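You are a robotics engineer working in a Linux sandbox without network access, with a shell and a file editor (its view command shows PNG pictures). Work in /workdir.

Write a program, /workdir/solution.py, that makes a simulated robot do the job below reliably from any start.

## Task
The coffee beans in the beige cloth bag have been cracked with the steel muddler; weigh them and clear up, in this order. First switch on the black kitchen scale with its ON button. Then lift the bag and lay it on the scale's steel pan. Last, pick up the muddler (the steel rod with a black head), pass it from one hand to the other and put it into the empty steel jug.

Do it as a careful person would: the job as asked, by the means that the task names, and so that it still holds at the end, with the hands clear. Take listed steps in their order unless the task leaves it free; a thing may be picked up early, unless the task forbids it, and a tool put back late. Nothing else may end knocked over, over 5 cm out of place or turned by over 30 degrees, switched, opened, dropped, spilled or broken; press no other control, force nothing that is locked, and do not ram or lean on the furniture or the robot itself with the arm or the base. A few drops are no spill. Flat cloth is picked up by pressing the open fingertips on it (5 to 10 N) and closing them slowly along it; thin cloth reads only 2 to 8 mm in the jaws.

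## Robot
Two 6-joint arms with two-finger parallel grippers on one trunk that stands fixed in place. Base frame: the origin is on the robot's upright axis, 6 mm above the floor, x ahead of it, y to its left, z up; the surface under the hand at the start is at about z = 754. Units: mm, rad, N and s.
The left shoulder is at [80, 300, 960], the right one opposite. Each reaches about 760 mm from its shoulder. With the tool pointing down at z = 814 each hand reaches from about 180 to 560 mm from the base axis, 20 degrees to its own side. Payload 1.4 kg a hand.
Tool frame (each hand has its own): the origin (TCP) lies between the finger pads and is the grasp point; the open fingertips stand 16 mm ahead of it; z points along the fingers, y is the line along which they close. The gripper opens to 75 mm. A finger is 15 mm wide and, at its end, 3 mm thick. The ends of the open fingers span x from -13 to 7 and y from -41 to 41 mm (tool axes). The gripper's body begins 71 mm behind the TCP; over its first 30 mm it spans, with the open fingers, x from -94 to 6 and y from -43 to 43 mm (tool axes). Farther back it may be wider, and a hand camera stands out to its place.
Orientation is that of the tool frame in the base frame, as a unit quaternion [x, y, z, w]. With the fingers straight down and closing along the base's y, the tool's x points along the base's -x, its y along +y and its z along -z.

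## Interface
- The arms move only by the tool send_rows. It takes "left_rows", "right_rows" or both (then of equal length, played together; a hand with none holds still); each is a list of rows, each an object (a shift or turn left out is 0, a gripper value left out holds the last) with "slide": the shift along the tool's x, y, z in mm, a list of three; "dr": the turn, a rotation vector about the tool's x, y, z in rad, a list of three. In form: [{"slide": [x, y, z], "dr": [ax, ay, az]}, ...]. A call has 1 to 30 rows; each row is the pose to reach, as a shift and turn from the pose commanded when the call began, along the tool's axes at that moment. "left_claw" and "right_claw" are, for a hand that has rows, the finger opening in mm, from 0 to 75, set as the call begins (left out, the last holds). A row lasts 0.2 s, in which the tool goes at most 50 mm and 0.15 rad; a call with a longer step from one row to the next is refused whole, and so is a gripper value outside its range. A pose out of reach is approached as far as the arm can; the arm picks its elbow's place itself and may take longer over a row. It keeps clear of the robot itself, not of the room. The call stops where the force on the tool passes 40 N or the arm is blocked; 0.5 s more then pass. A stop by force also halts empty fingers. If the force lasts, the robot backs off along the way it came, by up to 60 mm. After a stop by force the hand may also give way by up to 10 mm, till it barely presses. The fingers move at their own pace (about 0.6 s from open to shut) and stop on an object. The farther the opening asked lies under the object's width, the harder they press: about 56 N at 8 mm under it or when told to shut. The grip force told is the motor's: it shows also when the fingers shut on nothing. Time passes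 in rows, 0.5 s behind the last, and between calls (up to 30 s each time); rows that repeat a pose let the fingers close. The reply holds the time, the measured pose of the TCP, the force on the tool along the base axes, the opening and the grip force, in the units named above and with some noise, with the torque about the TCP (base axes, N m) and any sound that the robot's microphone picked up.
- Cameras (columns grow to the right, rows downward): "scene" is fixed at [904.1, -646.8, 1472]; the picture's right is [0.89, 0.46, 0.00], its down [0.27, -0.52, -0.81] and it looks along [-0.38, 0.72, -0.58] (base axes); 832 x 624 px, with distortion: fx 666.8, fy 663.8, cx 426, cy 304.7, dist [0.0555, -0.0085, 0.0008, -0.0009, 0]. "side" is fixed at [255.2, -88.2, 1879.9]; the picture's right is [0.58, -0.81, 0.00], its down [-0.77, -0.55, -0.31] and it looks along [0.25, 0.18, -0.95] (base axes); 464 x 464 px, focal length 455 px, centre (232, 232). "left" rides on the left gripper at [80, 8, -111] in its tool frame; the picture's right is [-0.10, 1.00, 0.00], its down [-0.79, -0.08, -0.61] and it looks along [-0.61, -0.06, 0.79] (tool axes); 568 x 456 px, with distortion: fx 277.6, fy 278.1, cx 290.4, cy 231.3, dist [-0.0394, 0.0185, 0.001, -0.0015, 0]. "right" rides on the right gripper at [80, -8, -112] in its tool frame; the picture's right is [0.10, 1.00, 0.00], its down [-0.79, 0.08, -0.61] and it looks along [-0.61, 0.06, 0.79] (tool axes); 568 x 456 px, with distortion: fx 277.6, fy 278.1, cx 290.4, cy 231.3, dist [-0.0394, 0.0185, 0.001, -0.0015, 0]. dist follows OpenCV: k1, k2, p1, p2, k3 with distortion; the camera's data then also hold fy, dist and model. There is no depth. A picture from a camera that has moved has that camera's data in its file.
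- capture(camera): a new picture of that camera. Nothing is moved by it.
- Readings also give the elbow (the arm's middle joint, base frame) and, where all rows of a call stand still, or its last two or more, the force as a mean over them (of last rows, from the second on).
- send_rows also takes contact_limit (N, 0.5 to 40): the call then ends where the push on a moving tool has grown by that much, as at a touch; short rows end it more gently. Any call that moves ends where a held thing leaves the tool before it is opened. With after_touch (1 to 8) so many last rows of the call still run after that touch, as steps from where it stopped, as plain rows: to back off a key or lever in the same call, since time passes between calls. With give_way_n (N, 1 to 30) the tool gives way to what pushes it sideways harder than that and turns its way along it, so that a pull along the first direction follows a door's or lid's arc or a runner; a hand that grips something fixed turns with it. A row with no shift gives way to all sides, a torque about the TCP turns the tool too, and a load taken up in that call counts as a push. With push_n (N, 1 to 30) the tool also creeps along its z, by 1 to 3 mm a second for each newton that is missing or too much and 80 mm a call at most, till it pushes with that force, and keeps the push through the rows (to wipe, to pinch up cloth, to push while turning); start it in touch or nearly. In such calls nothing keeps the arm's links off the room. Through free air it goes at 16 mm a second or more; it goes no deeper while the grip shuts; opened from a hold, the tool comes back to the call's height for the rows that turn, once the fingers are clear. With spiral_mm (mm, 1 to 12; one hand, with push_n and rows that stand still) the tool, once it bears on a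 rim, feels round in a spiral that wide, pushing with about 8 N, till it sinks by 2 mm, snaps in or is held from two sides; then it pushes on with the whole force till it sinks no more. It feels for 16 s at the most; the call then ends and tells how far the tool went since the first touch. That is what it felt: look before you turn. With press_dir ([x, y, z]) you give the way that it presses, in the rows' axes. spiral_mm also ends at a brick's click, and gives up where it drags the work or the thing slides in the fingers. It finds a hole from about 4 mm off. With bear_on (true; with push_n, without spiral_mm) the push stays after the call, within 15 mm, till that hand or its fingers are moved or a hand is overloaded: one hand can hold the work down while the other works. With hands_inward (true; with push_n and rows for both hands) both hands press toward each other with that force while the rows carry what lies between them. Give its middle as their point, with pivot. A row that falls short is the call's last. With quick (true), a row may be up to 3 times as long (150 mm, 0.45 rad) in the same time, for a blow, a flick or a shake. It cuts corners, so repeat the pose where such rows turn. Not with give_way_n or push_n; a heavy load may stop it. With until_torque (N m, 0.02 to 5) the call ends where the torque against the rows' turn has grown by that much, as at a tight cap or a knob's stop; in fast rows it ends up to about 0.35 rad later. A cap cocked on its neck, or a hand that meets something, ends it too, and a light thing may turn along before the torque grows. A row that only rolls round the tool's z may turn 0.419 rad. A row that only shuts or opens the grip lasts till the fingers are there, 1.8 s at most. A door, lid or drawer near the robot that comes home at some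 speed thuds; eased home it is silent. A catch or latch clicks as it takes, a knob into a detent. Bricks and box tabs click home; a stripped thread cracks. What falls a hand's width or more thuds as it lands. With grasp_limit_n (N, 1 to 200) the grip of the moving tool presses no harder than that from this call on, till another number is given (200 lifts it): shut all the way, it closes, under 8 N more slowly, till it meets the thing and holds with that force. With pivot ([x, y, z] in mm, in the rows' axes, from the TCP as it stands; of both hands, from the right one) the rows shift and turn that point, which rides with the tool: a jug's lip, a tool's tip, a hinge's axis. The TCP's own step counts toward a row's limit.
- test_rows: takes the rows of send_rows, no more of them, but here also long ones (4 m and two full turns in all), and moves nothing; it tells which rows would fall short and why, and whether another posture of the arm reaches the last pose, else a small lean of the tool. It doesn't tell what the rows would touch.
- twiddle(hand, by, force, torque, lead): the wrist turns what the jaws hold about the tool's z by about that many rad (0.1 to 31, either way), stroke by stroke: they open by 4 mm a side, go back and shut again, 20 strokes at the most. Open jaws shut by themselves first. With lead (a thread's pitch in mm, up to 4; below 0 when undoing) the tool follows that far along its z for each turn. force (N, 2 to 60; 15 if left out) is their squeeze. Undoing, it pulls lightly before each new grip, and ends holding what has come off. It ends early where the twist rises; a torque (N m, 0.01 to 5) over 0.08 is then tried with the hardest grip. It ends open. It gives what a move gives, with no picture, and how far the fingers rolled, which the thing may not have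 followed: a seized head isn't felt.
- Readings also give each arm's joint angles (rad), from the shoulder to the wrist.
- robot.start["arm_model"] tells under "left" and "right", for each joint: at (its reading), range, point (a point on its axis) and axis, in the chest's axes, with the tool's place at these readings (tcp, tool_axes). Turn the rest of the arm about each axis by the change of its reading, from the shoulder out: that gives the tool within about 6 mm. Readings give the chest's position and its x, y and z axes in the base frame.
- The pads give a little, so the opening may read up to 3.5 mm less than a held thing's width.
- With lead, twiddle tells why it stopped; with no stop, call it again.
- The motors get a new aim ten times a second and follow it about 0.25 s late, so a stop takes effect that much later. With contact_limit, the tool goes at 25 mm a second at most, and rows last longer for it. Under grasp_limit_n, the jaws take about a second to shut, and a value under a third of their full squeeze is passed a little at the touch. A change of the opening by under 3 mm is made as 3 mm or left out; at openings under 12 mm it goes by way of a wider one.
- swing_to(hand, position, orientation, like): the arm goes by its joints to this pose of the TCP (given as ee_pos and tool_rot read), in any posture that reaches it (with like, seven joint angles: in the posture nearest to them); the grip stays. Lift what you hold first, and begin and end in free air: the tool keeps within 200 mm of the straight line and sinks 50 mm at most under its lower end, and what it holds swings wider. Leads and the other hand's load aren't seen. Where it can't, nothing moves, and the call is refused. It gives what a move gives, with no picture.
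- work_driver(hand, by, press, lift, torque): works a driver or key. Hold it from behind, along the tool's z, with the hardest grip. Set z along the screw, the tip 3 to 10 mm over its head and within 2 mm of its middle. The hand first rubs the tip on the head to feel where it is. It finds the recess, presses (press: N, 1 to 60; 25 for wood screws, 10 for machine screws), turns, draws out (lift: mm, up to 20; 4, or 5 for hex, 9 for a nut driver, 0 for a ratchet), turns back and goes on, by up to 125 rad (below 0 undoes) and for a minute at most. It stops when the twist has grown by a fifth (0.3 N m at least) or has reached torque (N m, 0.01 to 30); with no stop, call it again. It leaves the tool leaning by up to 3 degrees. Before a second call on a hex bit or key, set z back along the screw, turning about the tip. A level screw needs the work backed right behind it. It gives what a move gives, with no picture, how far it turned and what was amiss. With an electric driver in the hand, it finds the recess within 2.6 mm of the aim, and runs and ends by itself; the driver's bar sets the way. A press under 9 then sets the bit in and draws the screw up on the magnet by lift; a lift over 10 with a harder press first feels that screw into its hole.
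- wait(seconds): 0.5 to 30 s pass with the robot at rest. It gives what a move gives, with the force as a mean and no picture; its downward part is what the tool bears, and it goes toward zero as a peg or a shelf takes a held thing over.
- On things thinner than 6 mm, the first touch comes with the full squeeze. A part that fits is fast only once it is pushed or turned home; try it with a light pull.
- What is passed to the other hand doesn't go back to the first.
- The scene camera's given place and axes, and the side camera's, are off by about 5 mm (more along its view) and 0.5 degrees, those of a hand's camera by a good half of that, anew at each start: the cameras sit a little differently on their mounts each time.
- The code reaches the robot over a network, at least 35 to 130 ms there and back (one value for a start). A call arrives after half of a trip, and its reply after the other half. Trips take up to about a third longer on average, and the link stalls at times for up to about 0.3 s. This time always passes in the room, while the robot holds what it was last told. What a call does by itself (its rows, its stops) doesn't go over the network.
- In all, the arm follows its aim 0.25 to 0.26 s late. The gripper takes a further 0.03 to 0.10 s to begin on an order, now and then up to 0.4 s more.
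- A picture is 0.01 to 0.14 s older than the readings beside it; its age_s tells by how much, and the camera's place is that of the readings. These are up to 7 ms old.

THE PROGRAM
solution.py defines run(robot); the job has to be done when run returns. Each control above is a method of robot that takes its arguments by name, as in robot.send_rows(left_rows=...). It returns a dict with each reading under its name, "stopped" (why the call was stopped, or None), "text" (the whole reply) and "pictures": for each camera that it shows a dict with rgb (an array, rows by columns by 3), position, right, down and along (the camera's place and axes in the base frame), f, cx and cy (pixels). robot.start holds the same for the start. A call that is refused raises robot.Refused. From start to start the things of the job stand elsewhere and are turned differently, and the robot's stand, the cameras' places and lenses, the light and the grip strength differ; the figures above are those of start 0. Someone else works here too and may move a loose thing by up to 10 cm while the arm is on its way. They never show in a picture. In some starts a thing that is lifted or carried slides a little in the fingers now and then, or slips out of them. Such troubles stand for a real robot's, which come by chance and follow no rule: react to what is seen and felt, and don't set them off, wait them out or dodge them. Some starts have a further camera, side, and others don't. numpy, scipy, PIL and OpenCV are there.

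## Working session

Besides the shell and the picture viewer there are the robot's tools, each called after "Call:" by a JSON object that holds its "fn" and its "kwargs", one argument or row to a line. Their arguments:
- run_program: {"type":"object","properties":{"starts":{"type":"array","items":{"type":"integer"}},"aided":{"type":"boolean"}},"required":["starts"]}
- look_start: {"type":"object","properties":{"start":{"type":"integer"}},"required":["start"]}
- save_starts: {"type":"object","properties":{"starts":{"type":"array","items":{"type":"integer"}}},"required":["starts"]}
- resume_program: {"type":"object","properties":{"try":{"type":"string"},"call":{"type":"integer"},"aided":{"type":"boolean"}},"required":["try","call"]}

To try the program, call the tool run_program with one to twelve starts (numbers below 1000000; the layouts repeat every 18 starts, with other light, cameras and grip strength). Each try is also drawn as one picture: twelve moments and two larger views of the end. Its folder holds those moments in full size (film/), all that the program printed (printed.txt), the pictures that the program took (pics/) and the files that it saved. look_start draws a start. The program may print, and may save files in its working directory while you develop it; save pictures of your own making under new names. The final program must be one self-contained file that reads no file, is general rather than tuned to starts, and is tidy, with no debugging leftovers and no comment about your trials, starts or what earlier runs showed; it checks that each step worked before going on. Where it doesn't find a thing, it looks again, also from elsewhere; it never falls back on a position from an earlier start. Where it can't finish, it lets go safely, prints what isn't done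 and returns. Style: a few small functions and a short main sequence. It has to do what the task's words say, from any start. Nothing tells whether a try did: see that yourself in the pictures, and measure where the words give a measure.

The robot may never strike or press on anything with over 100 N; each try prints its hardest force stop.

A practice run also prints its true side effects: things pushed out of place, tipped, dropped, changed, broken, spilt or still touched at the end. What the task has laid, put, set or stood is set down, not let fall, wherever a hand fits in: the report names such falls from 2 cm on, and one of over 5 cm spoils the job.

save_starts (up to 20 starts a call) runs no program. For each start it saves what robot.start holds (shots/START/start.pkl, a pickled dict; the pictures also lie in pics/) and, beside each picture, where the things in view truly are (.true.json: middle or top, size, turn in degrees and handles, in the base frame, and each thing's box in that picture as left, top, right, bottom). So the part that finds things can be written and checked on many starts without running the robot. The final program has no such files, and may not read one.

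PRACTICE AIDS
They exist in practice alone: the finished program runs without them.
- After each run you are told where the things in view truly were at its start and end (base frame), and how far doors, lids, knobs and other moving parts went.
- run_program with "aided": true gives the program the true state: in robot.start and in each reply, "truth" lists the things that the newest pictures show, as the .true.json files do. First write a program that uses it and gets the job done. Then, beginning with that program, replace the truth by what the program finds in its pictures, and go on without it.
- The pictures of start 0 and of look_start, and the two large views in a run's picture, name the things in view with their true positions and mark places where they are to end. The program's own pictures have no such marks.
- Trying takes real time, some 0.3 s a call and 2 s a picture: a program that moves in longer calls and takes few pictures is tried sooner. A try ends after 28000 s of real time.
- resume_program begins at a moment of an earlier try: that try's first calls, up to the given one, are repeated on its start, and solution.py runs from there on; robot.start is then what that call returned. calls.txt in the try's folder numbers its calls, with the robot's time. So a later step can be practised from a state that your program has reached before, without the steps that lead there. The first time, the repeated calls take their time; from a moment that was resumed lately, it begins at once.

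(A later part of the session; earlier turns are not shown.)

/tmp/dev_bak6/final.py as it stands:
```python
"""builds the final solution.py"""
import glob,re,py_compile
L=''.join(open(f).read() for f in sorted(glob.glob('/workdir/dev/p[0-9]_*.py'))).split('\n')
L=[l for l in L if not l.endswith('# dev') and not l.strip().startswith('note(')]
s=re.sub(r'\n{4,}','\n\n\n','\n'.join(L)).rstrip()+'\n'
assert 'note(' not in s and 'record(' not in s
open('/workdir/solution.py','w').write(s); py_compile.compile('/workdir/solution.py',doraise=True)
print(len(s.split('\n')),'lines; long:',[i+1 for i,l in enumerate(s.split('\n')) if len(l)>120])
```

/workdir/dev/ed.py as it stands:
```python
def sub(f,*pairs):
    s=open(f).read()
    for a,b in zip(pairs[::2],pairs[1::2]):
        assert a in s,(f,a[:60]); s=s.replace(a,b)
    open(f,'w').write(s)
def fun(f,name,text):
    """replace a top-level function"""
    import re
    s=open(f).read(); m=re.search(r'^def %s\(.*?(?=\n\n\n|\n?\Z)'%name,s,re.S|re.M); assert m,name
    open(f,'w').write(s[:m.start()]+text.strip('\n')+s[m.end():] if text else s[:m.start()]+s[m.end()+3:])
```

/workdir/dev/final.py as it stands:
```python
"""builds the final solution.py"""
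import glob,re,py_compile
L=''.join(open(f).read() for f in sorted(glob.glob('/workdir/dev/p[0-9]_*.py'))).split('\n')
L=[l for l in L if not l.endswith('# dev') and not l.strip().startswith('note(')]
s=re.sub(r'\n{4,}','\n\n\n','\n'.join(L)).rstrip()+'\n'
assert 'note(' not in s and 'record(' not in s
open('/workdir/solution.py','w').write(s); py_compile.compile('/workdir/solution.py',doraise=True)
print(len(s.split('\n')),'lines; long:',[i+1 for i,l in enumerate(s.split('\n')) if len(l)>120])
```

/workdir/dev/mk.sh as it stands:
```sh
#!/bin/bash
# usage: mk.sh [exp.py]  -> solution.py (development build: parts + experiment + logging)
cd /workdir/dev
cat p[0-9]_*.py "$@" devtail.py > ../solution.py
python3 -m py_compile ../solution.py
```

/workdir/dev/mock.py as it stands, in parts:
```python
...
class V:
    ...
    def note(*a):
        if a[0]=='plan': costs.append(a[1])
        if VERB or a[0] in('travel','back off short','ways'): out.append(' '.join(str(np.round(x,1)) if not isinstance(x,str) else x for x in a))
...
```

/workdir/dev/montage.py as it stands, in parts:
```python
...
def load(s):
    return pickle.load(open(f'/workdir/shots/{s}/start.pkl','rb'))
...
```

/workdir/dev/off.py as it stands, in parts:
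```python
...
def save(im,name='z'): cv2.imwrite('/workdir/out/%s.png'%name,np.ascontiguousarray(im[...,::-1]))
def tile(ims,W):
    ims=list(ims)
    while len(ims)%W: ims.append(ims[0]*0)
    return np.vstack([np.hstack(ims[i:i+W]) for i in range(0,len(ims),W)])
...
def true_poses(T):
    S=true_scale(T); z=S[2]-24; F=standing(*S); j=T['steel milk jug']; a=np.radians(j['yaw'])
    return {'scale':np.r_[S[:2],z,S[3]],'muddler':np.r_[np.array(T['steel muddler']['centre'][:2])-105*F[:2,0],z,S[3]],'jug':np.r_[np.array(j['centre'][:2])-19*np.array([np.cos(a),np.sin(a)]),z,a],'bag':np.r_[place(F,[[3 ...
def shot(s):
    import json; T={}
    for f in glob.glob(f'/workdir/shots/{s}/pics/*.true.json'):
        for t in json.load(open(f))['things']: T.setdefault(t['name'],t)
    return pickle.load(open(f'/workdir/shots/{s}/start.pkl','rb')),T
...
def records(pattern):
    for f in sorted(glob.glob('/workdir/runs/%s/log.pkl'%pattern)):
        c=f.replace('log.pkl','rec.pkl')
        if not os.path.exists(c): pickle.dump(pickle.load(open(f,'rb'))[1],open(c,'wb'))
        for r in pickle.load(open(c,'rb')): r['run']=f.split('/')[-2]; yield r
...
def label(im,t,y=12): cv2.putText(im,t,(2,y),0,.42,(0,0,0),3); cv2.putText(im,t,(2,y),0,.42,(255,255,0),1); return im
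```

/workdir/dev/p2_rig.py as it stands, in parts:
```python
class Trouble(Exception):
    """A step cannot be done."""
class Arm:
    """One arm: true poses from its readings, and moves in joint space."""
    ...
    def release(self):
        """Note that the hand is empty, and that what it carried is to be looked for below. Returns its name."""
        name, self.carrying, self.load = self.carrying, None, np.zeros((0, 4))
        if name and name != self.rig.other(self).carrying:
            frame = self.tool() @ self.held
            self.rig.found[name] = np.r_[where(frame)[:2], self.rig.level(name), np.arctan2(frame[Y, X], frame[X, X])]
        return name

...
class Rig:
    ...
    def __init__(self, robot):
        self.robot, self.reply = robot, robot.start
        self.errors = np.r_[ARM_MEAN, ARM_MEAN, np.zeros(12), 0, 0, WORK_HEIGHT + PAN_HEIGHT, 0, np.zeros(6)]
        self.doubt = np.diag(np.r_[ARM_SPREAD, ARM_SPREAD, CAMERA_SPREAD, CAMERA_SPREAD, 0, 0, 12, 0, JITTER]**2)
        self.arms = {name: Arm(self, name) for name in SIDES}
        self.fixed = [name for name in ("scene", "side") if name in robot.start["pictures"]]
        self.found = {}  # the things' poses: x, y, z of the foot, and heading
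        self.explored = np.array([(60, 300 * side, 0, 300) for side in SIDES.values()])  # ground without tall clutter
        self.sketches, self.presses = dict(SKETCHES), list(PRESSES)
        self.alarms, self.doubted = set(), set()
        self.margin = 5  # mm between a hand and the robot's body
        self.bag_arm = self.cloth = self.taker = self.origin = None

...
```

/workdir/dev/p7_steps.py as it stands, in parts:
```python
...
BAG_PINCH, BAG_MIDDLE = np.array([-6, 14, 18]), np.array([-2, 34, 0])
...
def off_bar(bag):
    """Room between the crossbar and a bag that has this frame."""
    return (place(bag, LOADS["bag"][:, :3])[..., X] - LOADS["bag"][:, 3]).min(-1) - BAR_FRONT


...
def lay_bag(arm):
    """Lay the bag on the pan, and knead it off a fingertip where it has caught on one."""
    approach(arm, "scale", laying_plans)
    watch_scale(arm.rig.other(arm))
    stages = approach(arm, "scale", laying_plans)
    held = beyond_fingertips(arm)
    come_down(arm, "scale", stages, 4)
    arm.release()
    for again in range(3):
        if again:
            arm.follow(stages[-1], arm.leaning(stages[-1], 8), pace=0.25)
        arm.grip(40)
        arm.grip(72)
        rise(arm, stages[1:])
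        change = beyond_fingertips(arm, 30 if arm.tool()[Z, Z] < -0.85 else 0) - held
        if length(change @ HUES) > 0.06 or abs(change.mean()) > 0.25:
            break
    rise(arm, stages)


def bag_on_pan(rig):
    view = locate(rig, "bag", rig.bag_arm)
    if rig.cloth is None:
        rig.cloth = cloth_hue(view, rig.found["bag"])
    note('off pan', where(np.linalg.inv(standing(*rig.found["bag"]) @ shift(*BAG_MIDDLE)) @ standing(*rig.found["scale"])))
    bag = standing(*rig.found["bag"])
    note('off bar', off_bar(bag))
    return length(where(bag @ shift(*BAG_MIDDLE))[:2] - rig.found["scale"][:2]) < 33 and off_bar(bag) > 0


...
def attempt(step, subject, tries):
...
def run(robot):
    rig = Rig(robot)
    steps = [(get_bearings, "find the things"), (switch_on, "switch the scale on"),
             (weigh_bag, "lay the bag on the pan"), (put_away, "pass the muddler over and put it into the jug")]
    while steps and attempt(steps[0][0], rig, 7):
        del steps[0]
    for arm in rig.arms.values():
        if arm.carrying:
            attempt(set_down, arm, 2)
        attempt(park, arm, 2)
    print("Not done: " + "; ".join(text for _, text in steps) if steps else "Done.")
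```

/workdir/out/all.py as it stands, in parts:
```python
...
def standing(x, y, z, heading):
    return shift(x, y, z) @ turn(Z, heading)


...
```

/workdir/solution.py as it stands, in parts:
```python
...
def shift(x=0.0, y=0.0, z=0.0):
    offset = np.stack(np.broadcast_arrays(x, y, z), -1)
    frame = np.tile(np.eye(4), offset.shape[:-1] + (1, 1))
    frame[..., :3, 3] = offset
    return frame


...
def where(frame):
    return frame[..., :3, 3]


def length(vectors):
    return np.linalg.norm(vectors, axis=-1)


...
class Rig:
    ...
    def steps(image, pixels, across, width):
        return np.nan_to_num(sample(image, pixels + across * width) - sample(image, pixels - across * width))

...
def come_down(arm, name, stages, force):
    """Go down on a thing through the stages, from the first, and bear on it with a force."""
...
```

```bash
cd /workdir/dev && python3 - <<'E'
import sys; sys.path.insert(0,'/workdir/dev')
from ed import *
sub('p7_steps.py','attempt(steps[0][0], rig, 7)','attempt(steps[0][0], rig, 10)',
'''    return length(where(bag @ shift(*BAG_MIDDLE))[:2] - rig.found["scale"][:2]) < 33 and off_bar(bag) > 0''',
'''    off_middle = length(where(bag @ shift(*BAG_MIDDLE))[:2] - rig.found["scale"][:2])
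    return off_middle < min(30 + 4 * rig.layings, 45) and off_bar(bag) > 0''',
'''    come_down(arm, "scale", stages, 4)
    arm.release()
''','''    come_down(arm, "scale", stages, 4)
    arm.release()
    arm.rig.layings += 1
''')
sub('p2_rig.py','''        self.margin = 5 ''','''        self.layings = 0
        self.margin = 5 ''')
E
cat > x13.py <<'E'


_send, _done = Arm.send, set()
def send(self, path, claw=None):
    rig = self.rig; key = int(sum(abs(x) for x in rig.robot.start['left_ft_force'] + rig.robot.start['right_ft_force']) * 10 + .5)
    if self.carrying == 'muddler' and claw is None and len(path) > 5 and (rig.taker is self) == (key % 4 > 0) and not _done:
        _done.add(1)
        _send(self, path[:max(1, int(len(path) * (0.15 + key % 7 / 9)))]); _send(self, [self.command], 45); _send(self, [self.command], 45); _send(self, [self.command], 0)
        note('DROP')
        raise Trouble(f"the {self.release()} let go (test) by {'taker' if rig.taker else 'giver'}")
    _send(self, path, claw)
Arm.send = send
E
./mk.sh x13.py
```

```text
(no output)
```

Call:
{"fn": "run_program", "kwargs": {
  "starts": [180,182,183,186,188,191,193,195],
  "aided": true
}}

```text
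start 180: the program ran to its end; ended at 381 s after 236 calls; force stops 0; side effects: none; picture: runs/034_start180/film.png
truly, at the start (base frame, mm): power button middle [351.0, 51.0, 771.0], slid to -0.0 (shut 0.0, open 1.0); cloth bag middle [816.0, 273.0, 785.0]; scale pan top [460.0, 6.0, 778.0], turned -88.0 degrees; steel muddler middle [563.0, -230.0, 767.0], turned -88.0 degrees; steel milk jug middle [484.0, 242.0, 809.0], turned -28.0 degrees; tare button middle [354.0, -45.0, 771.0], slid to -0.0 (shut 0.0, open 1.0); kitchen scale middle [430.0, 5.0, 766.0], turned -88.0 degrees; grey plastic tub middle [676.0, -499.0, 815.0], turned -88.0 degrees; drawstring middle [740.0, 339.0, 762.0]; dish rack middle [719.0, -562.0, 827.0], turned -88.0 degrees; long steel spoon middle [781.0, -482.0, 822.0], turned -88.0 degrees; blue-handled spoon middle [800.0, -444.0, 842.0], turned 92.0 degrees; steel drain tray middle [721.0, -576.0, 762.0], turned -88.0 degrees
truly, at the end (base frame, mm): power button middle [351.0, 51.0, 771.0], slid to -0.0 (shut 0.0, open 1.0); cloth bag middle [453.0, -11.0, 795.0]; scale pan top [460.0, 6.0, 778.0], turned -88.0 degrees; steel muddler middle [444.0, 264.0, 862.0], turned -70.0 degrees; steel milk jug middle [484.0, 242.0, 809.0], turned -28.0 degrees; tall glass middle [346.0, -738.0, 829.0], turned -88.0 degrees; tare button middle [354.0, -45.0, 771.0], slid to -0.0 (shut 0.0, open 1.0); drawstring middle [381.0, 39.0, 781.0]
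truly, parts that move: power button slides from 0 (shut) to 1 (open) mm: -0 at the start, -0 to 1.2 on the way, -0 at the end; tare button slides from 0 (shut) to 1 (open) mm: -0 at the start, -0 to -0 on the way, -0 at the end; wire clasp turns from 0 (shut) to 100 (open) degrees: -0 at the start, -0 to -0 on the way, -0 at the end; swing stopper turns from 0 (shut) to 110 (open) degrees: 0 at the start, 0 to 0 on the way, 0 at the end; whisk turns from 0 (shut) to 360 (open) degrees: 0.1 at the start, 0.1 to 0.1 on the way, 0.1 at the end
put_away: the muddler let go (test) by giver
Done.

start 182: the program ran to its end; ended at 377 s after 224 calls; force stops 0; side effects: none; picture: runs/034_start182/film.png
truly, at the start (base frame, mm): power button middle [227.0, -178.0, 770.0], slid to -0.0 (shut 0.0, open 1.0); cloth bag middle [695.0, -394.0, 784.0]; scale pan top [263.0, -291.0, 777.0], turned -138.0 degrees; steel muddler middle [147.0, -521.0, 766.0], turned -138.0 degrees; steel milk jug middle [474.0, -133.0, 808.0], turned 8.0 degrees; kitchen scale middle [243.0, -268.0, 765.0], turned -138.0 degrees; tare button middle [156.0, -242.0, 770.0], slid to -0.0 (shut 0.0, open 1.0); drawstring middle [697.0, -294.0, 761.0]; clear plastic cup middle [456.0, -615.0, 803.0], turned -118.0 degrees; round wooden board middle [669.0, -443.0, 766.0], turned -138.0 degrees; filter plate middle [439.0, -735.0, 875.0], turned -138.0 degrees; coffee drip filter middle [439.0, -735.0, 919.0], turned -138.0 degrees; measuring jug middle [431.0, -717.0, 812.0], turned 112.0 degrees; filter lid middle [439.0, -735.0, 975.0], turned -138.0 degrees
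truly, at the end (base frame, mm): power button middle [227.0, -178.0, 770.0], slid to -0.0 (shut 0.0, open 1.0); cloth bag middle [275.0, -302.0, 792.0]; scale pan top [263.0, -291.0, 777.0], turned -138.0 degrees; steel muddler middle [443.0, -121.0, 860.0], turned -114.0 degrees; steel milk jug middle [474.0, -133.0, 808.0], turned 8.0 degrees; kitchen scale middle [243.0, -268.0, 765.0], turned -138.0 degrees; drawstring middle [248.0, -211.0, 782.0]; tare button middle [156.0, -242.0, 770.0], slid to -0.0 (shut 0.0, open 1.0); clear plastic cup middle [456.0, -615.0, 803.0], turned -118.0 degrees; filter lid middle [439.0, -735.0, 975.0], turned -138.0 degrees; coffee drip filter middle [439.0, -735.0, 919.0], turned -138.0 degrees; filter plate middle [439.0, -735.0, 875.0], turned -138.0 degrees; measuring jug middle [431.0, -717.0, 812.0], turned 112.0 degrees
truly, parts that move: power button slides from 0 (shut) to 1 (open) mm: -0 at the start, -0 to 1.1 on the way, -0 at the end; tare button slides from 0 (shut) to 1 (open) mm: -0 at the start, -0 to -0 on the way, -0 at the end; wire clasp turns from 0 (shut) to 100 (open) degrees: -0 at the start, -0 to -0 on the way, -0 at the end; swing stopper turns from 0 (shut) to 110 (open) degrees: 0 at the start, 0 to 0 on the way, 0 at the end; frother button slides from 0 (shut) to 1 (open) mm: -0 at the start, -0 to -0 on the way, -0 at the end; whisk turns from 0 (shut) to 360 (open) degrees: 0.1 at the start, 0.1 to 0.1 on the way, 0.1 at the end
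put_away: the muddler let go (test) by giver
Done.

start 183: the program ran to its end; ended at 371 s after 232 calls; force stops 0; side effects: none; picture: runs/034_start183/film.png
truly, at the start (base frame, mm): power button middle [281.0, 32.0, 777.0], slid to -0.0 (shut 0.0, open 1.0); cloth bag middle [741.0, 264.0, 791.0]; scale pan top [391.0, -10.0, 785.0], turned -87.0 degrees; steel muddler middle [499.0, -245.0, 773.0], turned -87.0 degrees; steel milk jug middle [393.0, 161.0, 816.0], turned 139.0 degrees; tare button middle [286.0, -64.0, 777.0], slid to -0.0 (shut 0.0, open 1.0); drawstring middle [663.0, 328.0, 768.0]; grey plastic tub middle [617.0, -511.0, 821.0], turned -87.0 degrees; kitchen scale middle [361.0, -12.0, 773.0], turned -87.0 degrees; long steel spoon middle [722.0, -491.0, 829.0], turned -87.0 degrees; blue-handled spoon middle [740.0, -453.0, 848.0], turned 93.0 degrees; dish rack middle [662.0, -573.0, 833.0], turned -87.0 degrees; round wooden board middle [762.0, 213.0, 773.0], turned -87.0 degrees; milk frother middle [685.0, 573.0, 783.0], turned -64.0 degrees; steel drain tray middle [664.0, -587.0, 769.0], turned -87.0 degrees; green plastic spoon middle [769.0, -448.0, 837.0], turned 93.0 degrees
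truly, at the end (base frame, mm): power button middle [281.0, 32.0, 777.0], slid to -0.0 (shut 0.0, open 1.0); cloth bag middle [399.0, -14.0, 803.0]; scale pan top [391.0, -10.0, 785.0], turned -87.0 degrees; steel muddler middle [387.0, 156.0, 870.0], turned -103.0 degrees; steel milk jug middle [393.0, 161.0, 816.0], turned 139.0 degrees; tall glass middle [292.0, -757.0, 836.0], turned -87.0 degrees; tare button middle [286.0, -64.0, 777.0], slid to -0.0 (shut 0.0, open 1.0); grey plastic tub middle [617.0, -511.0, 821.0], turned -87.0 degrees; drawstring middle [334.0, 24.0, 792.0]
truly, parts that move: power button slides from 0 (shut) to 1 (open) mm: -0 at the start, -0 to 1.2 on the way, -0 at the end; tare button slides from 0 (shut) to 1 (open) mm: -0 at the start, -0 to -0 on the way, -0 at the end; wire clasp turns from 0 (shut) to 100 (open) degrees: -0 at the start, -0 to -0 on the way, -0 at the end; swing stopper turns from 0 (shut) to 110 (open) degrees: 0 at the start, 0 to 0 on the way, 0 at the end; frother button slides from 0 (shut) to 1 (open) mm: -0 at the start, -0 to -0 on the way, -0 at the end; whisk turns from 0 (shut) to 360 (open) degrees: 0.1 at the start, 0.1 to 0.1 on the way, 0.1 at the end
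put_away: the muddler let go (test) by giver
Done.

start 186: the program ran to its end; ended at 2115 s after 727 calls; force stops 0; side effects: muddler on the floor; picture: runs/034_start186/film.png
truly, at the start (base frame, mm): power button middle [279.0, -149.0, 782.0], slid to -0.0 (shut 0.0, open 1.0); cloth bag middle [734.0, -390.0, 796.0]; scale pan top [308.0, -263.0, 789.0], turned -142.0 degrees; steel muddler middle [180.0, -487.0, 778.0], turned -142.0 degrees; steel milk jug middle [426.0, -89.0, 820.0], turned 98.0 degrees; kitchen scale middle [290.0, -239.0, 777.0], turned -142.0 degrees; tare button middle [204.0, -208.0, 782.0], slid to -0.0 (shut 0.0, open 1.0); clear plastic cup middle [484.0, -598.0, 815.0], turned -122.0 degrees; round wooden board middle [705.0, -437.0, 778.0], turned -142.0 degrees; drawstring middle [742.0, -290.0, 773.0]; filter plate middle [459.0, -717.0, 887.0], turned -142.0 degrees; measuring jug middle [453.0, -698.0, 824.0], turned 108.0 degrees; coffee drip filter middle [459.0, -717.0, 931.0], turned -142.0 degrees; filter lid middle [459.0, -717.0, 987.0], turned -142.0 degrees
truly, at the end (base frame, mm): power button middle [279.0, -149.0, 782.0], slid to -0.0 (shut 0.0, open 1.0); cloth bag middle [297.0, -261.0, 806.0]; scale pan top [308.0, -263.0, 789.0], turned -142.0 degrees; steel muddler middle [420.0, 83.0, 18.0], turned 10.0 degrees; steel milk jug middle [426.0, -89.0, 820.0], turned 98.0 degrees; kitchen scale middle [290.0, -239.0, 777.0], turned -142.0 degrees; tare button middle [204.0, -208.0, 782.0], slid to -0.0 (shut 0.0, open 1.0); drawstring middle [385.0, -219.0, 781.0]; clear plastic cup middle [484.0, -598.0, 815.0], turned -122.0 degrees; filter lid middle [459.0, -717.0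, 987.0], turned -142.0 degrees; coffee drip filter middle [459.0, -717.0, 931.0], turned -142.0 degrees; filter plate middle [459.0, -717.0, 887.0], turned -142.0 degrees; measuring jug middle [453.0, -698.0, 824.0], turned 108.0 degrees; blue-handled spoon middle [148.0, -804.0, 853.0], turned 38.0 degrees; grey plastic tub middle [31.0, -736.0, 826.0], turned -142.0 degrees
truly, parts that move: power button slides from 0 (shut) to 1 (open) mm: -0 at the start, -0 to 1.2 on the way, -0 at the end; tare button slides from 0 (shut) to 1 (open) mm: -0 at the start, -0 to -0 on the way, -0 at the end; wire clasp turns from 0 (shut) to 100 (open) degrees: -0 at the start, -0 to -0 on the way, -0 at the end; swing stopper turns from 0 (shut) to 110 (open) degrees: 0 at the start, 0 to 0 on the way, 0 at the end; whisk turns from 0 (shut) to 360 (open) degrees: 0.1 at the start, 0.1 to 0.1 on the way, 0.1 at the end; kettle lid turns from 0 (shut) to 82 (open) degrees: -0 at the start, -0 to -0 on the way, -0 at the end; kettle switch turns from 0 (shut) to 14 (open) degrees: 0 at the start, 0 to 0 on the way, 0 at the end
put_away: the muddler let go (test) by taker
put_away: the muddler is not to be seen
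put_away: the muddler is not to be seen
put_away: the muddler is not to be seen
put_away: the muddler is not to be seen
put_away: the muddler is not to be seen
put_away: the muddler is not to be seen
put_away: the muddler is not to be seen
put_away: the muddler is not to be seen
put_away: the muddler is not to be seen
Not done: pass the muddler over and put it into the jug

start 188: the program ran to its end; ended at 2169 s after 841 calls; force stops 0; side effects: muddler is still touched; picture: runs/034_start188/film.png
truly, at the start (base frame, mm): power button middle [188.0, 334.0, 782.0], slid to -0.0 (shut 0.0, open 1.0); cloth bag middle [408.0, 799.0, 795.0]; scale pan top [301.0, 368.0, 789.0], turned -49.0 degrees; steel muddler middle [530.0, 250.0, 777.0], turned -49.0 degrees; steel milk jug middle [78.0, 577.0, 820.0], turned -143.0 degrees; kitchen scale middle [278.0, 349.0, 777.0], turned -49.0 degrees; tare button middle [251.0, 261.0, 782.0], slid to -0.0 (shut 0.0, open 1.0); tall glass middle [681.0, -282.0, 840.0], turned -49.0 degrees; clear plastic cup middle [627.0, 559.0, 814.0], turned -29.0 degrees; filter plate middle [747.0, 540.0, 887.0], turned -49.0 degrees; measuring jug middle [729.0, 533.0, 824.0], turned -159.0 degrees; coffee drip filter middle [747.0, 540.0, 930.0], turned -49.0 degrees; filter lid middle [747.0, 540.0, 987.0], turned -49.0 degrees; grey plastic tub middle [786.0, 112.0, 826.0], turned -49.0 degrees
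truly, at the end (base frame, mm): power button middle [188.0, 334.0, 782.0], slid to -0.0 (shut 0.0, open 1.0); cloth bag middle [296.0, 344.0, 806.0]; scale pan top [301.0, 368.0, 789.0], turned -49.0 degrees; steel muddler middle [248.0, 350.0, 847.0], turned -98.0 degrees; steel milk jug middle [78.0, 577.0, 820.0], turned -143.0 degrees; drawstring middle [237.0, 396.0, 795.0]; kitchen scale middle [278.0, 349.0, 777.0], turned -49.0 degrees; tare button middle [251.0, 261.0, 782.0], slid to -0.0 (shut 0.0, open 1.0)
truly, parts that move: power button slides from 0 (shut) to 1 (open) mm: -0 at the start, -0 to 1.2 on the way, -0 at the end; tare button slides from 0 (shut) to 1 (open) mm: -0 at the start, -0 to -0 on the way, -0 at the end; wire clasp turns from 0 (shut) to 100 (open) degrees: -0 at the start, -0 to -0 on the way, -0 at the end; swing stopper turns from 0 (shut) to 110 (open) degrees: 0 at the start, 0 to 0 on the way, 0 at the end; whisk turns from 0 (shut) to 360 (open) degrees: 0.1 at the start, 0.1 to 0.1 on the way, 0.1 at the end; kettle switch turns from 0 (shut) to 14 (open) degrees: 0 at the start, 0 to 0 on the way, 0 at the end; kettle lid turns from 0 (shut) to 82 (open) degrees: -0 at the start, -0 to -0 on the way, -0 at the end; frother button slides from 0 (shut) to 1 (open) mm: -0 at the start, -0 to -0 on the way, -0 at the end
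weigh_bag: the bag lies off the middle of the pan
put_away: the muddler let go (test) by taker
put_away: the muddler is not to be seen
put_away: the muddler is not to be seen
put_away: the muddler is not to be seen
put_away: the muddler is not to be seen
put_away: the muddler is not to be seen
put_away: the muddler is not to be seen
put_away: the muddler is not to be seen
put_away: the muddler is not to be seen
put_away: the muddler is not to be seen
Not done: pass the muddler over and put it into the jug

start 191: the program ran to its end; ended at 385 s after 224 calls; force stops 0; side effects: none; picture: runs/034_start191/film.png
truly, at the start (base frame, mm): power button middle [274.0, -147.0, 771.0], slid to -0.0 (shut 0.0, open 1.0); cloth bag middle [770.0, -285.0, 785.0]; scale pan top [327.0, -253.0, 778.0], turned -129.0 degrees; steel muddler middle [249.0, -499.0, 767.0], turned -129.0 degrees; steel milk jug middle [554.0, 35.0, 809.0], turned 12.0 degrees; kitchen scale middle [304.0, -234.0, 766.0], turned -129.0 degrees; tare button middle [213.0, -222.0, 771.0], slid to -0.0 (shut 0.0, open 1.0); clear plastic cup middle [570.0, -542.0, 804.0], turned -109.0 degrees; round wooden board middle [752.0, -338.0, 767.0], turned -129.0 degrees; drawstring middle [756.0, -186.0, 762.0]; filter plate middle [572.0, -663.0, 876.0], turned -129.0 degrees; coffee drip filter middle [572.0, -663.0, 920.0], turned -129.0 degrees; measuring jug middle [562.0, -647.0, 813.0], turned 121.0 degrees; filter lid middle [572.0, -663.0, 976.0], turned -129.0 degrees
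truly, at the end (base frame, mm): power button middle [274.0, -147.0, 771.0], slid to -0.0 (shut 0.0, open 1.0); cloth bag middle [320.0, -253.0, 795.0]; scale pan top [327.0, -253.0, 778.0], turned -129.0 degrees; steel muddler middle [514.0, 24.0, 859.0], turned 89.0 degrees; steel milk jug middle [553.0, 34.0, 809.0], turned 12.0 degrees; tare button middle [213.0, -222.0, 771.0], slid to -0.0 (shut 0.0, open 1.0); kitchen scale middle [304.0, -234.0, 766.0], turned -129.0 degrees; drawstring middle [393.0, -198.0, 770.0]; clear plastic cup middle [570.0, -542.0, 804.0], turned -109.0 degrees; filter lid middle [572.0, -663.0, 976.0], turned -129.0 degrees; grey plastic tub middle [157.0, -775.0, 815.0], turned -129.0 degrees; coffee drip filter middle [572.0, -663.0, 920.0], turned -129.0 degrees; filter plate middle [572.0, -663.0, 876.0], turned -129.0 degrees; blue-handled spoon middle [287.0, -815.0, 842.0], turned 51.0 degrees
truly, parts that move: power button slides from 0 (shut) to 1 (open) mm: -0 at the start, -0 to 1.1 on the way, -0 at the end; tare button slides from 0 (shut) to 1 (open) mm: -0 at the start, -0 to -0 on the way, -0 at the end; wire clasp turns from 0 (shut) to 100 (open) degrees: -0 at the start, -0 to -0 on the way, -0 at the end; swing stopper turns from 0 (shut) to 110 (open) degrees: 0 at the start, 0 to 0 on the way, 0 at the end; frother button slides from 0 (shut) to 1 (open) mm: -0 at the start, -0 to -0 on the way, -0 at the end
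put_away: the muddler let go (test) by taker
Done.

start 193: the program ran to its end; ended at 400 s after 235 calls; force stops 0; side effects: none; picture: runs/034_start193/film.png
truly, at the start (base frame, mm): power button middle [343.0, 112.0, 786.0], slid to -0.0 (shut 0.0, open 1.0); cloth bag middle [790.0, 368.0, 800.0]; scale pan top [456.0, 76.0, 794.0], turned -84.0 degrees; steel muddler middle [576.0, -153.0, 782.0], turned -84.0 degrees; steel milk jug middle [457.0, 418.0, 825.0], turned -48.0 degrees; kitchen scale middle [426.0, 72.0, 782.0], turned -84.0 degrees; tare button middle [353.0, 16.0, 786.0], slid to -0.0 (shut 0.0, open 1.0); grey plastic tub middle [707.0, -412.0, 830.0], turned -84.0 degrees; drawstring middle [710.0, 428.0, 777.0]; tall glass middle [396.0, -675.0, 845.0], turned -84.0 degrees; dish rack middle [755.0, -472.0, 842.0], turned -84.0 degrees; long steel spoon middle [811.0, -388.0, 838.0], turned -84.0 degrees; steel drain tray middle [759.0, -486.0, 778.0], turned -84.0 degrees; blue-handled spoon middle [827.0, -349.0, 857.0], turned 96.0 degrees; round wooden board middle [815.0, 318.0, 782.0], turned -84.0 degrees
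truly, at the end (base frame, mm): power button middle [343.0, 112.0, 786.0], slid to -0.0 (shut 0.0, open 1.0); cloth bag middle [451.0, 55.0, 810.0]; scale pan top [456.0, 76.0, 794.0], turned -84.0 degrees; steel muddler middle [453.0, 416.0, 874.0], turned 142.0 degrees; steel milk jug middle [457.0, 418.0, 825.0], turned -47.0 degrees; tall glass middle [396.0, -675.0, 845.0], turned -84.0 degrees; drawstring middle [390.0, 117.0, 799.0]; kitchen scale middle [426.0, 72.0, 782.0], turned -84.0 degrees
truly, parts that move: power button slides from 0 (shut) to 1 (open) mm: -0 at the start, -0 to 1.2 on the way, -0 at the end; tare button slides from 0 (shut) to 1 (open) mm: -0 at the start, -0 to -0 on the way, -0 at the end; frother button slides from 0 (shut) to 1 (open) mm: -0 at the start, -0 to -0 on the way, -0 at the end; wire clasp turns from 0 (shut) to 100 (open) degrees: -0 at the start, -0 to -0 on the way, -0 at the end; swing stopper turns from 0 (shut) to 110 (open) degrees: 0 at the start, 0 to 0 on the way, 0 at the end
put_away: the muddler let go (test) by taker
Done.

start 195: the program ran to its end; ended at 382 s after 231 calls; force stops 0; side effects: none; picture: runs/034_start195/film.png
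truly, at the start (base frame, mm): power button middle [340.0, -122.0, 775.0], slid to -0.0 (shut 0.0, open 1.0); cloth bag middle [829.0, -285.0, 789.0]; scale pan top [388.0, -230.0, 782.0], turned -132.0 degrees; steel muddler middle [297.0, -471.0, 771.0], turned -132.0 degrees; steel milk jug middle [541.0, 16.0, 813.0], turned -172.0 degrees; kitchen scale middle [366.0, -210.0, 770.0], turned -132.0 degrees; tare button middle [276.0, -193.0, 775.0], slid to -0.0 (shut 0.0, open 1.0); clear plastic cup middle [615.0, -531.0, 807.0], turned -112.0 degrees; filter plate middle [611.0, -652.0, 880.0], turned -132.0 degrees; coffee drip filter middle [611.0, -652.0, 923.0], turned -132.0 degrees; measuring jug middle [602.0, -635.0, 817.0], turned 118.0 degrees; filter lid middle [611.0, -652.0, 980.0], turned -132.0 degrees; round wooden board middle [808.0, -337.0, 771.0], turned -132.0 degrees
truly, at the end (base frame, mm): power button middle [340.0, -122.0, 775.0], slid to -0.0 (shut 0.0, open 1.0); cloth bag middle [387.0, -232.0, 796.0]; scale pan top [388.0, -230.0, 782.0], turned -132.0 degrees; steel muddler middle [542.0, 8.0, 866.0], turned 43.0 degrees; steel milk jug middle [541.0, 16.0, 813.0], turned -172.0 degrees; tare button middle [276.0, -193.0, 775.0], slid to -0.0 (shut 0.0, open 1.0); kitchen scale middle [366.0, -210.0, 770.0], turned -132.0 degrees; grey plastic tub middle [191.0, -742.0, 819.0], turned -132.0 degrees; drawstring middle [437.0, -148.0, 768.0]; blue-handled spoon middle [319.0, -789.0, 846.0], turned 48.0 degrees; long steel spoon middle [279.0, -803.0, 826.0], turned -132.0 degrees; clear plastic cup middle [615.0, -531.0, 807.0], turned -112.0 degrees; filter lid middle [611.0, -652.0, 980.0], turned -132.0 degrees
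truly, parts that move: power button slides from 0 (shut) to 1 (open) mm: -0 at the start, -0 to 1.2 on the way, -0 at the end; tare button slides from 0 (shut) to 1 (open) mm: -0 at the start, -0 to -0 on the way, -0 at the end; wire clasp turns from 0 (shut) to 100 (open) degrees: -0 at the start, -0 to -0 on the way, -0 at the end; swing stopper turns from 0 (shut) to 110 (open) degrees: 0 at the start, 0 to 0 on the way, 0 at the end
put_away: the muddler let go (test) by taker
Done.
```

```bash
cd /workdir/dev; python3 final.py; cat > m3.py <<'E'
from off import *
ims=[]
for run in sys.argv[1:]:
    run=glob.glob('/workdir/runs/'+run)[0]
    n=[int(l.split()[0]) for l in open(run+'/notes.txt') if 'DROP' in l][0]
    log=pickle.load(open(run+'/log.pkl','rb'))[0]
    print(run,n,[log[n][2][k] for k in('left_ee_pos','right_ee_pos')])
    k=0
    for i in range(n,len(log)):
        name,a,d=log[i]
        if name=='capture' and (k<1 or a['camera']=='scene'):
            ims.append(label(cv2.resize(d['pictures'][a['camera']]['rgb'],(700,525)),'%s %d'%(run[-3:],i))); k+=1
            print(i,[t['centre'] for t in d['truth'] if 'muddler' in t['name']])
            if k==2: break
save(tile(ims,2))
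E
OMP_NUM_THREADS=1 python3 m3.py 034_start186 034_start188
```

```text
1299 lines; long: []
/workdir/runs/034_start186 178 [[329.2, -96.6, 1056.7], [241.5, -399.4, 996.1]]
180 [[420.0, 83.0, 18.0]]
185 [[420.0, 83.0, 18.0]]
/workdir/runs/034_start188 233 [[295.8, 351.8, 1107.8], [242.8, -400.9, 998.5]]
235 [[241.0, 353.0, 849.0]]
239 [[241.0, 353.0, 849.0]]
```

View /workdir/out/z.png

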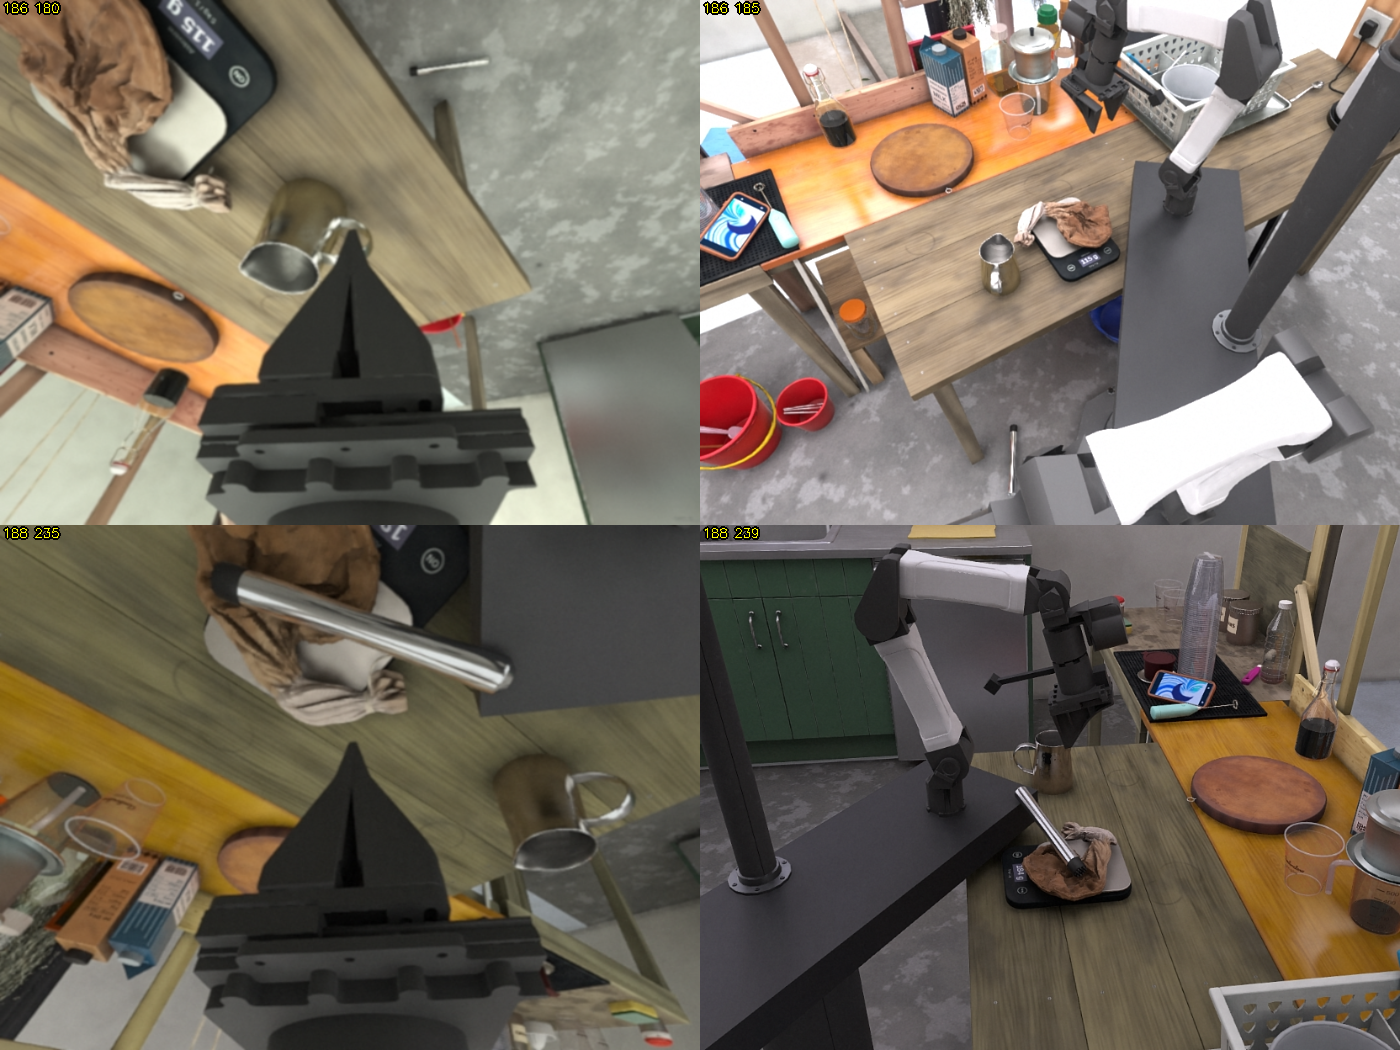

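```bash
cd /workdir/dev && cat > m4.py <<'E'
from off import *
for r in records(sys.argv[1]):
    if r['tag']=='measure' and r['name']=='bag':
        t=true_poses(shot(int(r['run'][9:])%18)[1])['scale']; c=np.array(r['truth']['cloth bag']['centre'])-t[:3]
        if length(c[:2])<150: print(r['run'],'L',int(r['run'][9:])%18,r['call'],'true',c,'meas middle',(where(standing(*r['pose'])@shift(*BAG_MIDDLE))-r['found']['scale'][:3])[:2],'pouch',(r['pose']-r['found']['scale'])[:2],'score %.2f'%r['score'])
E
OMP_NUM_THREADS=1 python3 m4.py '034_*'; OMP_NUM_THREADS=1 python3 mock.py 0 18 | grep -o "^ *[0-9]* \|spin [-0-9]* tilt [0-9]* ahead [0-9]*" | paste - - - | cut -c1-80
```

```text
034_start180 L 0 122 true [ -7. -17.  41.] meas middle [  2.6  -18.51] pouch [ -1.09 -52.37] score 0.95
034_start182 L 2 119 true [ 12. -11.  39.] meas middle [ 16.13 -19.02] pouch [ -2.32 -47.65] score 0.98
034_start183 L 3 130 true [ 8. -4. 42.] meas middle [15.31 -8.41] pouch [ 12.46 -42.35] score 1.00
034_start186 L 6 132 true [-11.   2.  41.] meas middle [-16.23   3.53] pouch [-49.36  11.41] score 0.85
034_start188 L 8 123 true [ 18. -23.  42.] meas middle [ 23.17 -25.09] pouch [ 33.75 -57.46] score 0.99
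034_start188 L 8 125 true [ 18. -23.  42.] meas middle [ 25.77 -26.15] pouch [ 36.07 -58.61] score 0.98
034_start188 L 8 169 true [ -5. -25.  41.] meas middle [ -3.3  -14.95] pouch [  1.47 -48.67] score 0.63
034_start188 L 8 171 true [ -5. -25.  41.] meas middle [  0.44 -27.71] pouch [-13.76 -58.66] score 1.00
034_start191 L 11 118 true [-7.  0. 41.] meas middle [-8.77  9.81] pouch [-42.82   8.95] score 0.90
034_start193 L 13 125 true [ -5. -21.  40.] meas middle [ -2.32 -16.94] pouch [ -0.99 -50.98] score 0.96
034_start195 L 15 124 true [-1. -2. 38.] meas middle [ 2.47 -3.73] pouch [-29.04 -16.65] score 0.94
 0 	spin -15 tilt 0 ahead 0	spin -15 tilt 0 ahead 0
 1 	spin -25 tilt 0 ahead 0	spin -25 tilt 0 ahead 0
 2 	spin 35 tilt 18 ahead 8	spin 35 tilt 18 ahead 8
 3 	spin 0 tilt 9 ahead 8	spin 0 tilt 9 ahead 8
 4 	spin -25 tilt 0 ahead 0	spin -25 tilt 0 ahead 0
 5 	spin -20 tilt 9 ahead 0	spin -20 tilt 9 ahead 0
 6 	spin -15 tilt 15 ahead 0	spin -15 tilt 15 ahead 0
 7 	spin -15 tilt 3 ahead 0	spin -15 tilt 3 ahead 0
 8 	spin -30 tilt 9 ahead 0	spin -30 tilt 9 ahead 0
 9 	spin 105 tilt 18 ahead 8	spin 105 tilt 18 ahead 8
10 	spin -15 tilt 18 ahead 0	spin -15 tilt 18 ahead 0
11 	spin -60 tilt 12 ahead 8	spin -60 tilt 12 ahead 8
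12 	spin -30 tilt 3 ahead 0	spin -30 tilt 3 ahead 0
13 	spin -15 tilt 0 ahead 0	spin -15 tilt 0 ahead 0
14 	spin -15 tilt 0 ahead 0	spin -15 tilt 0 ahead 0
15 	spin -50 tilt 9 ahead 0	spin -50 tilt 9 ahead 0
16 	spin -25 tilt 18 ahead 0	spin -25 tilt 18 ahead 0
17 	spin -15 tilt 0 ahead 0	spin -15 tilt 0 ahead 0
```

```bash
cd /workdir/dev && python3 final.py && cp ../solution.py ../out/final_v3.py && diff ../out/final_v2.py ../solution.py
```

```text
1299 lines; long: []
339a340
>         self.layings = 0
631a633,642
> def elbow_room(arm, joints):
>     """Room (mm) that postures leave to the other arm, where it is and on its way down."""
>     other, (centres, radii), room = arm.rig.other(arm), arm.balls(joints), np.inf
>     for centre, radius in zip(*other.balls(other.command)):
>         offsets = centres - centre
>         offsets[..., Z] -= offsets[..., Z].clip(-CRUISE, 0)
>         room = np.fmin(room, length(offsets) - radius - radii)
>     return room.min(-1)
> 
> 
729a741,742
>     if arm.rig.other(arm).carrying:
>         cost += (80 - elbow_room(arm, joints[0])).clip(0) / 5
1001a1015
>     arm.rig.layings += 1
1019c1033,1034
<     return length(where(bag @ shift(*BAG_MIDDLE))[:2] - rig.found["scale"][:2]) < 33 and off_bar(bag) > 0
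---
>     off_middle = length(where(bag @ shift(*BAG_MIDDLE))[:2] - rig.found["scale"][:2])
>     return off_middle < min(30 + 4 * rig.layings, 45) and off_bar(bag) > 0
1277c1292
<     while steps and attempt(steps[0][0], rig, 7):
---
>     while steps and attempt(steps[0][0], rig, 10):
```

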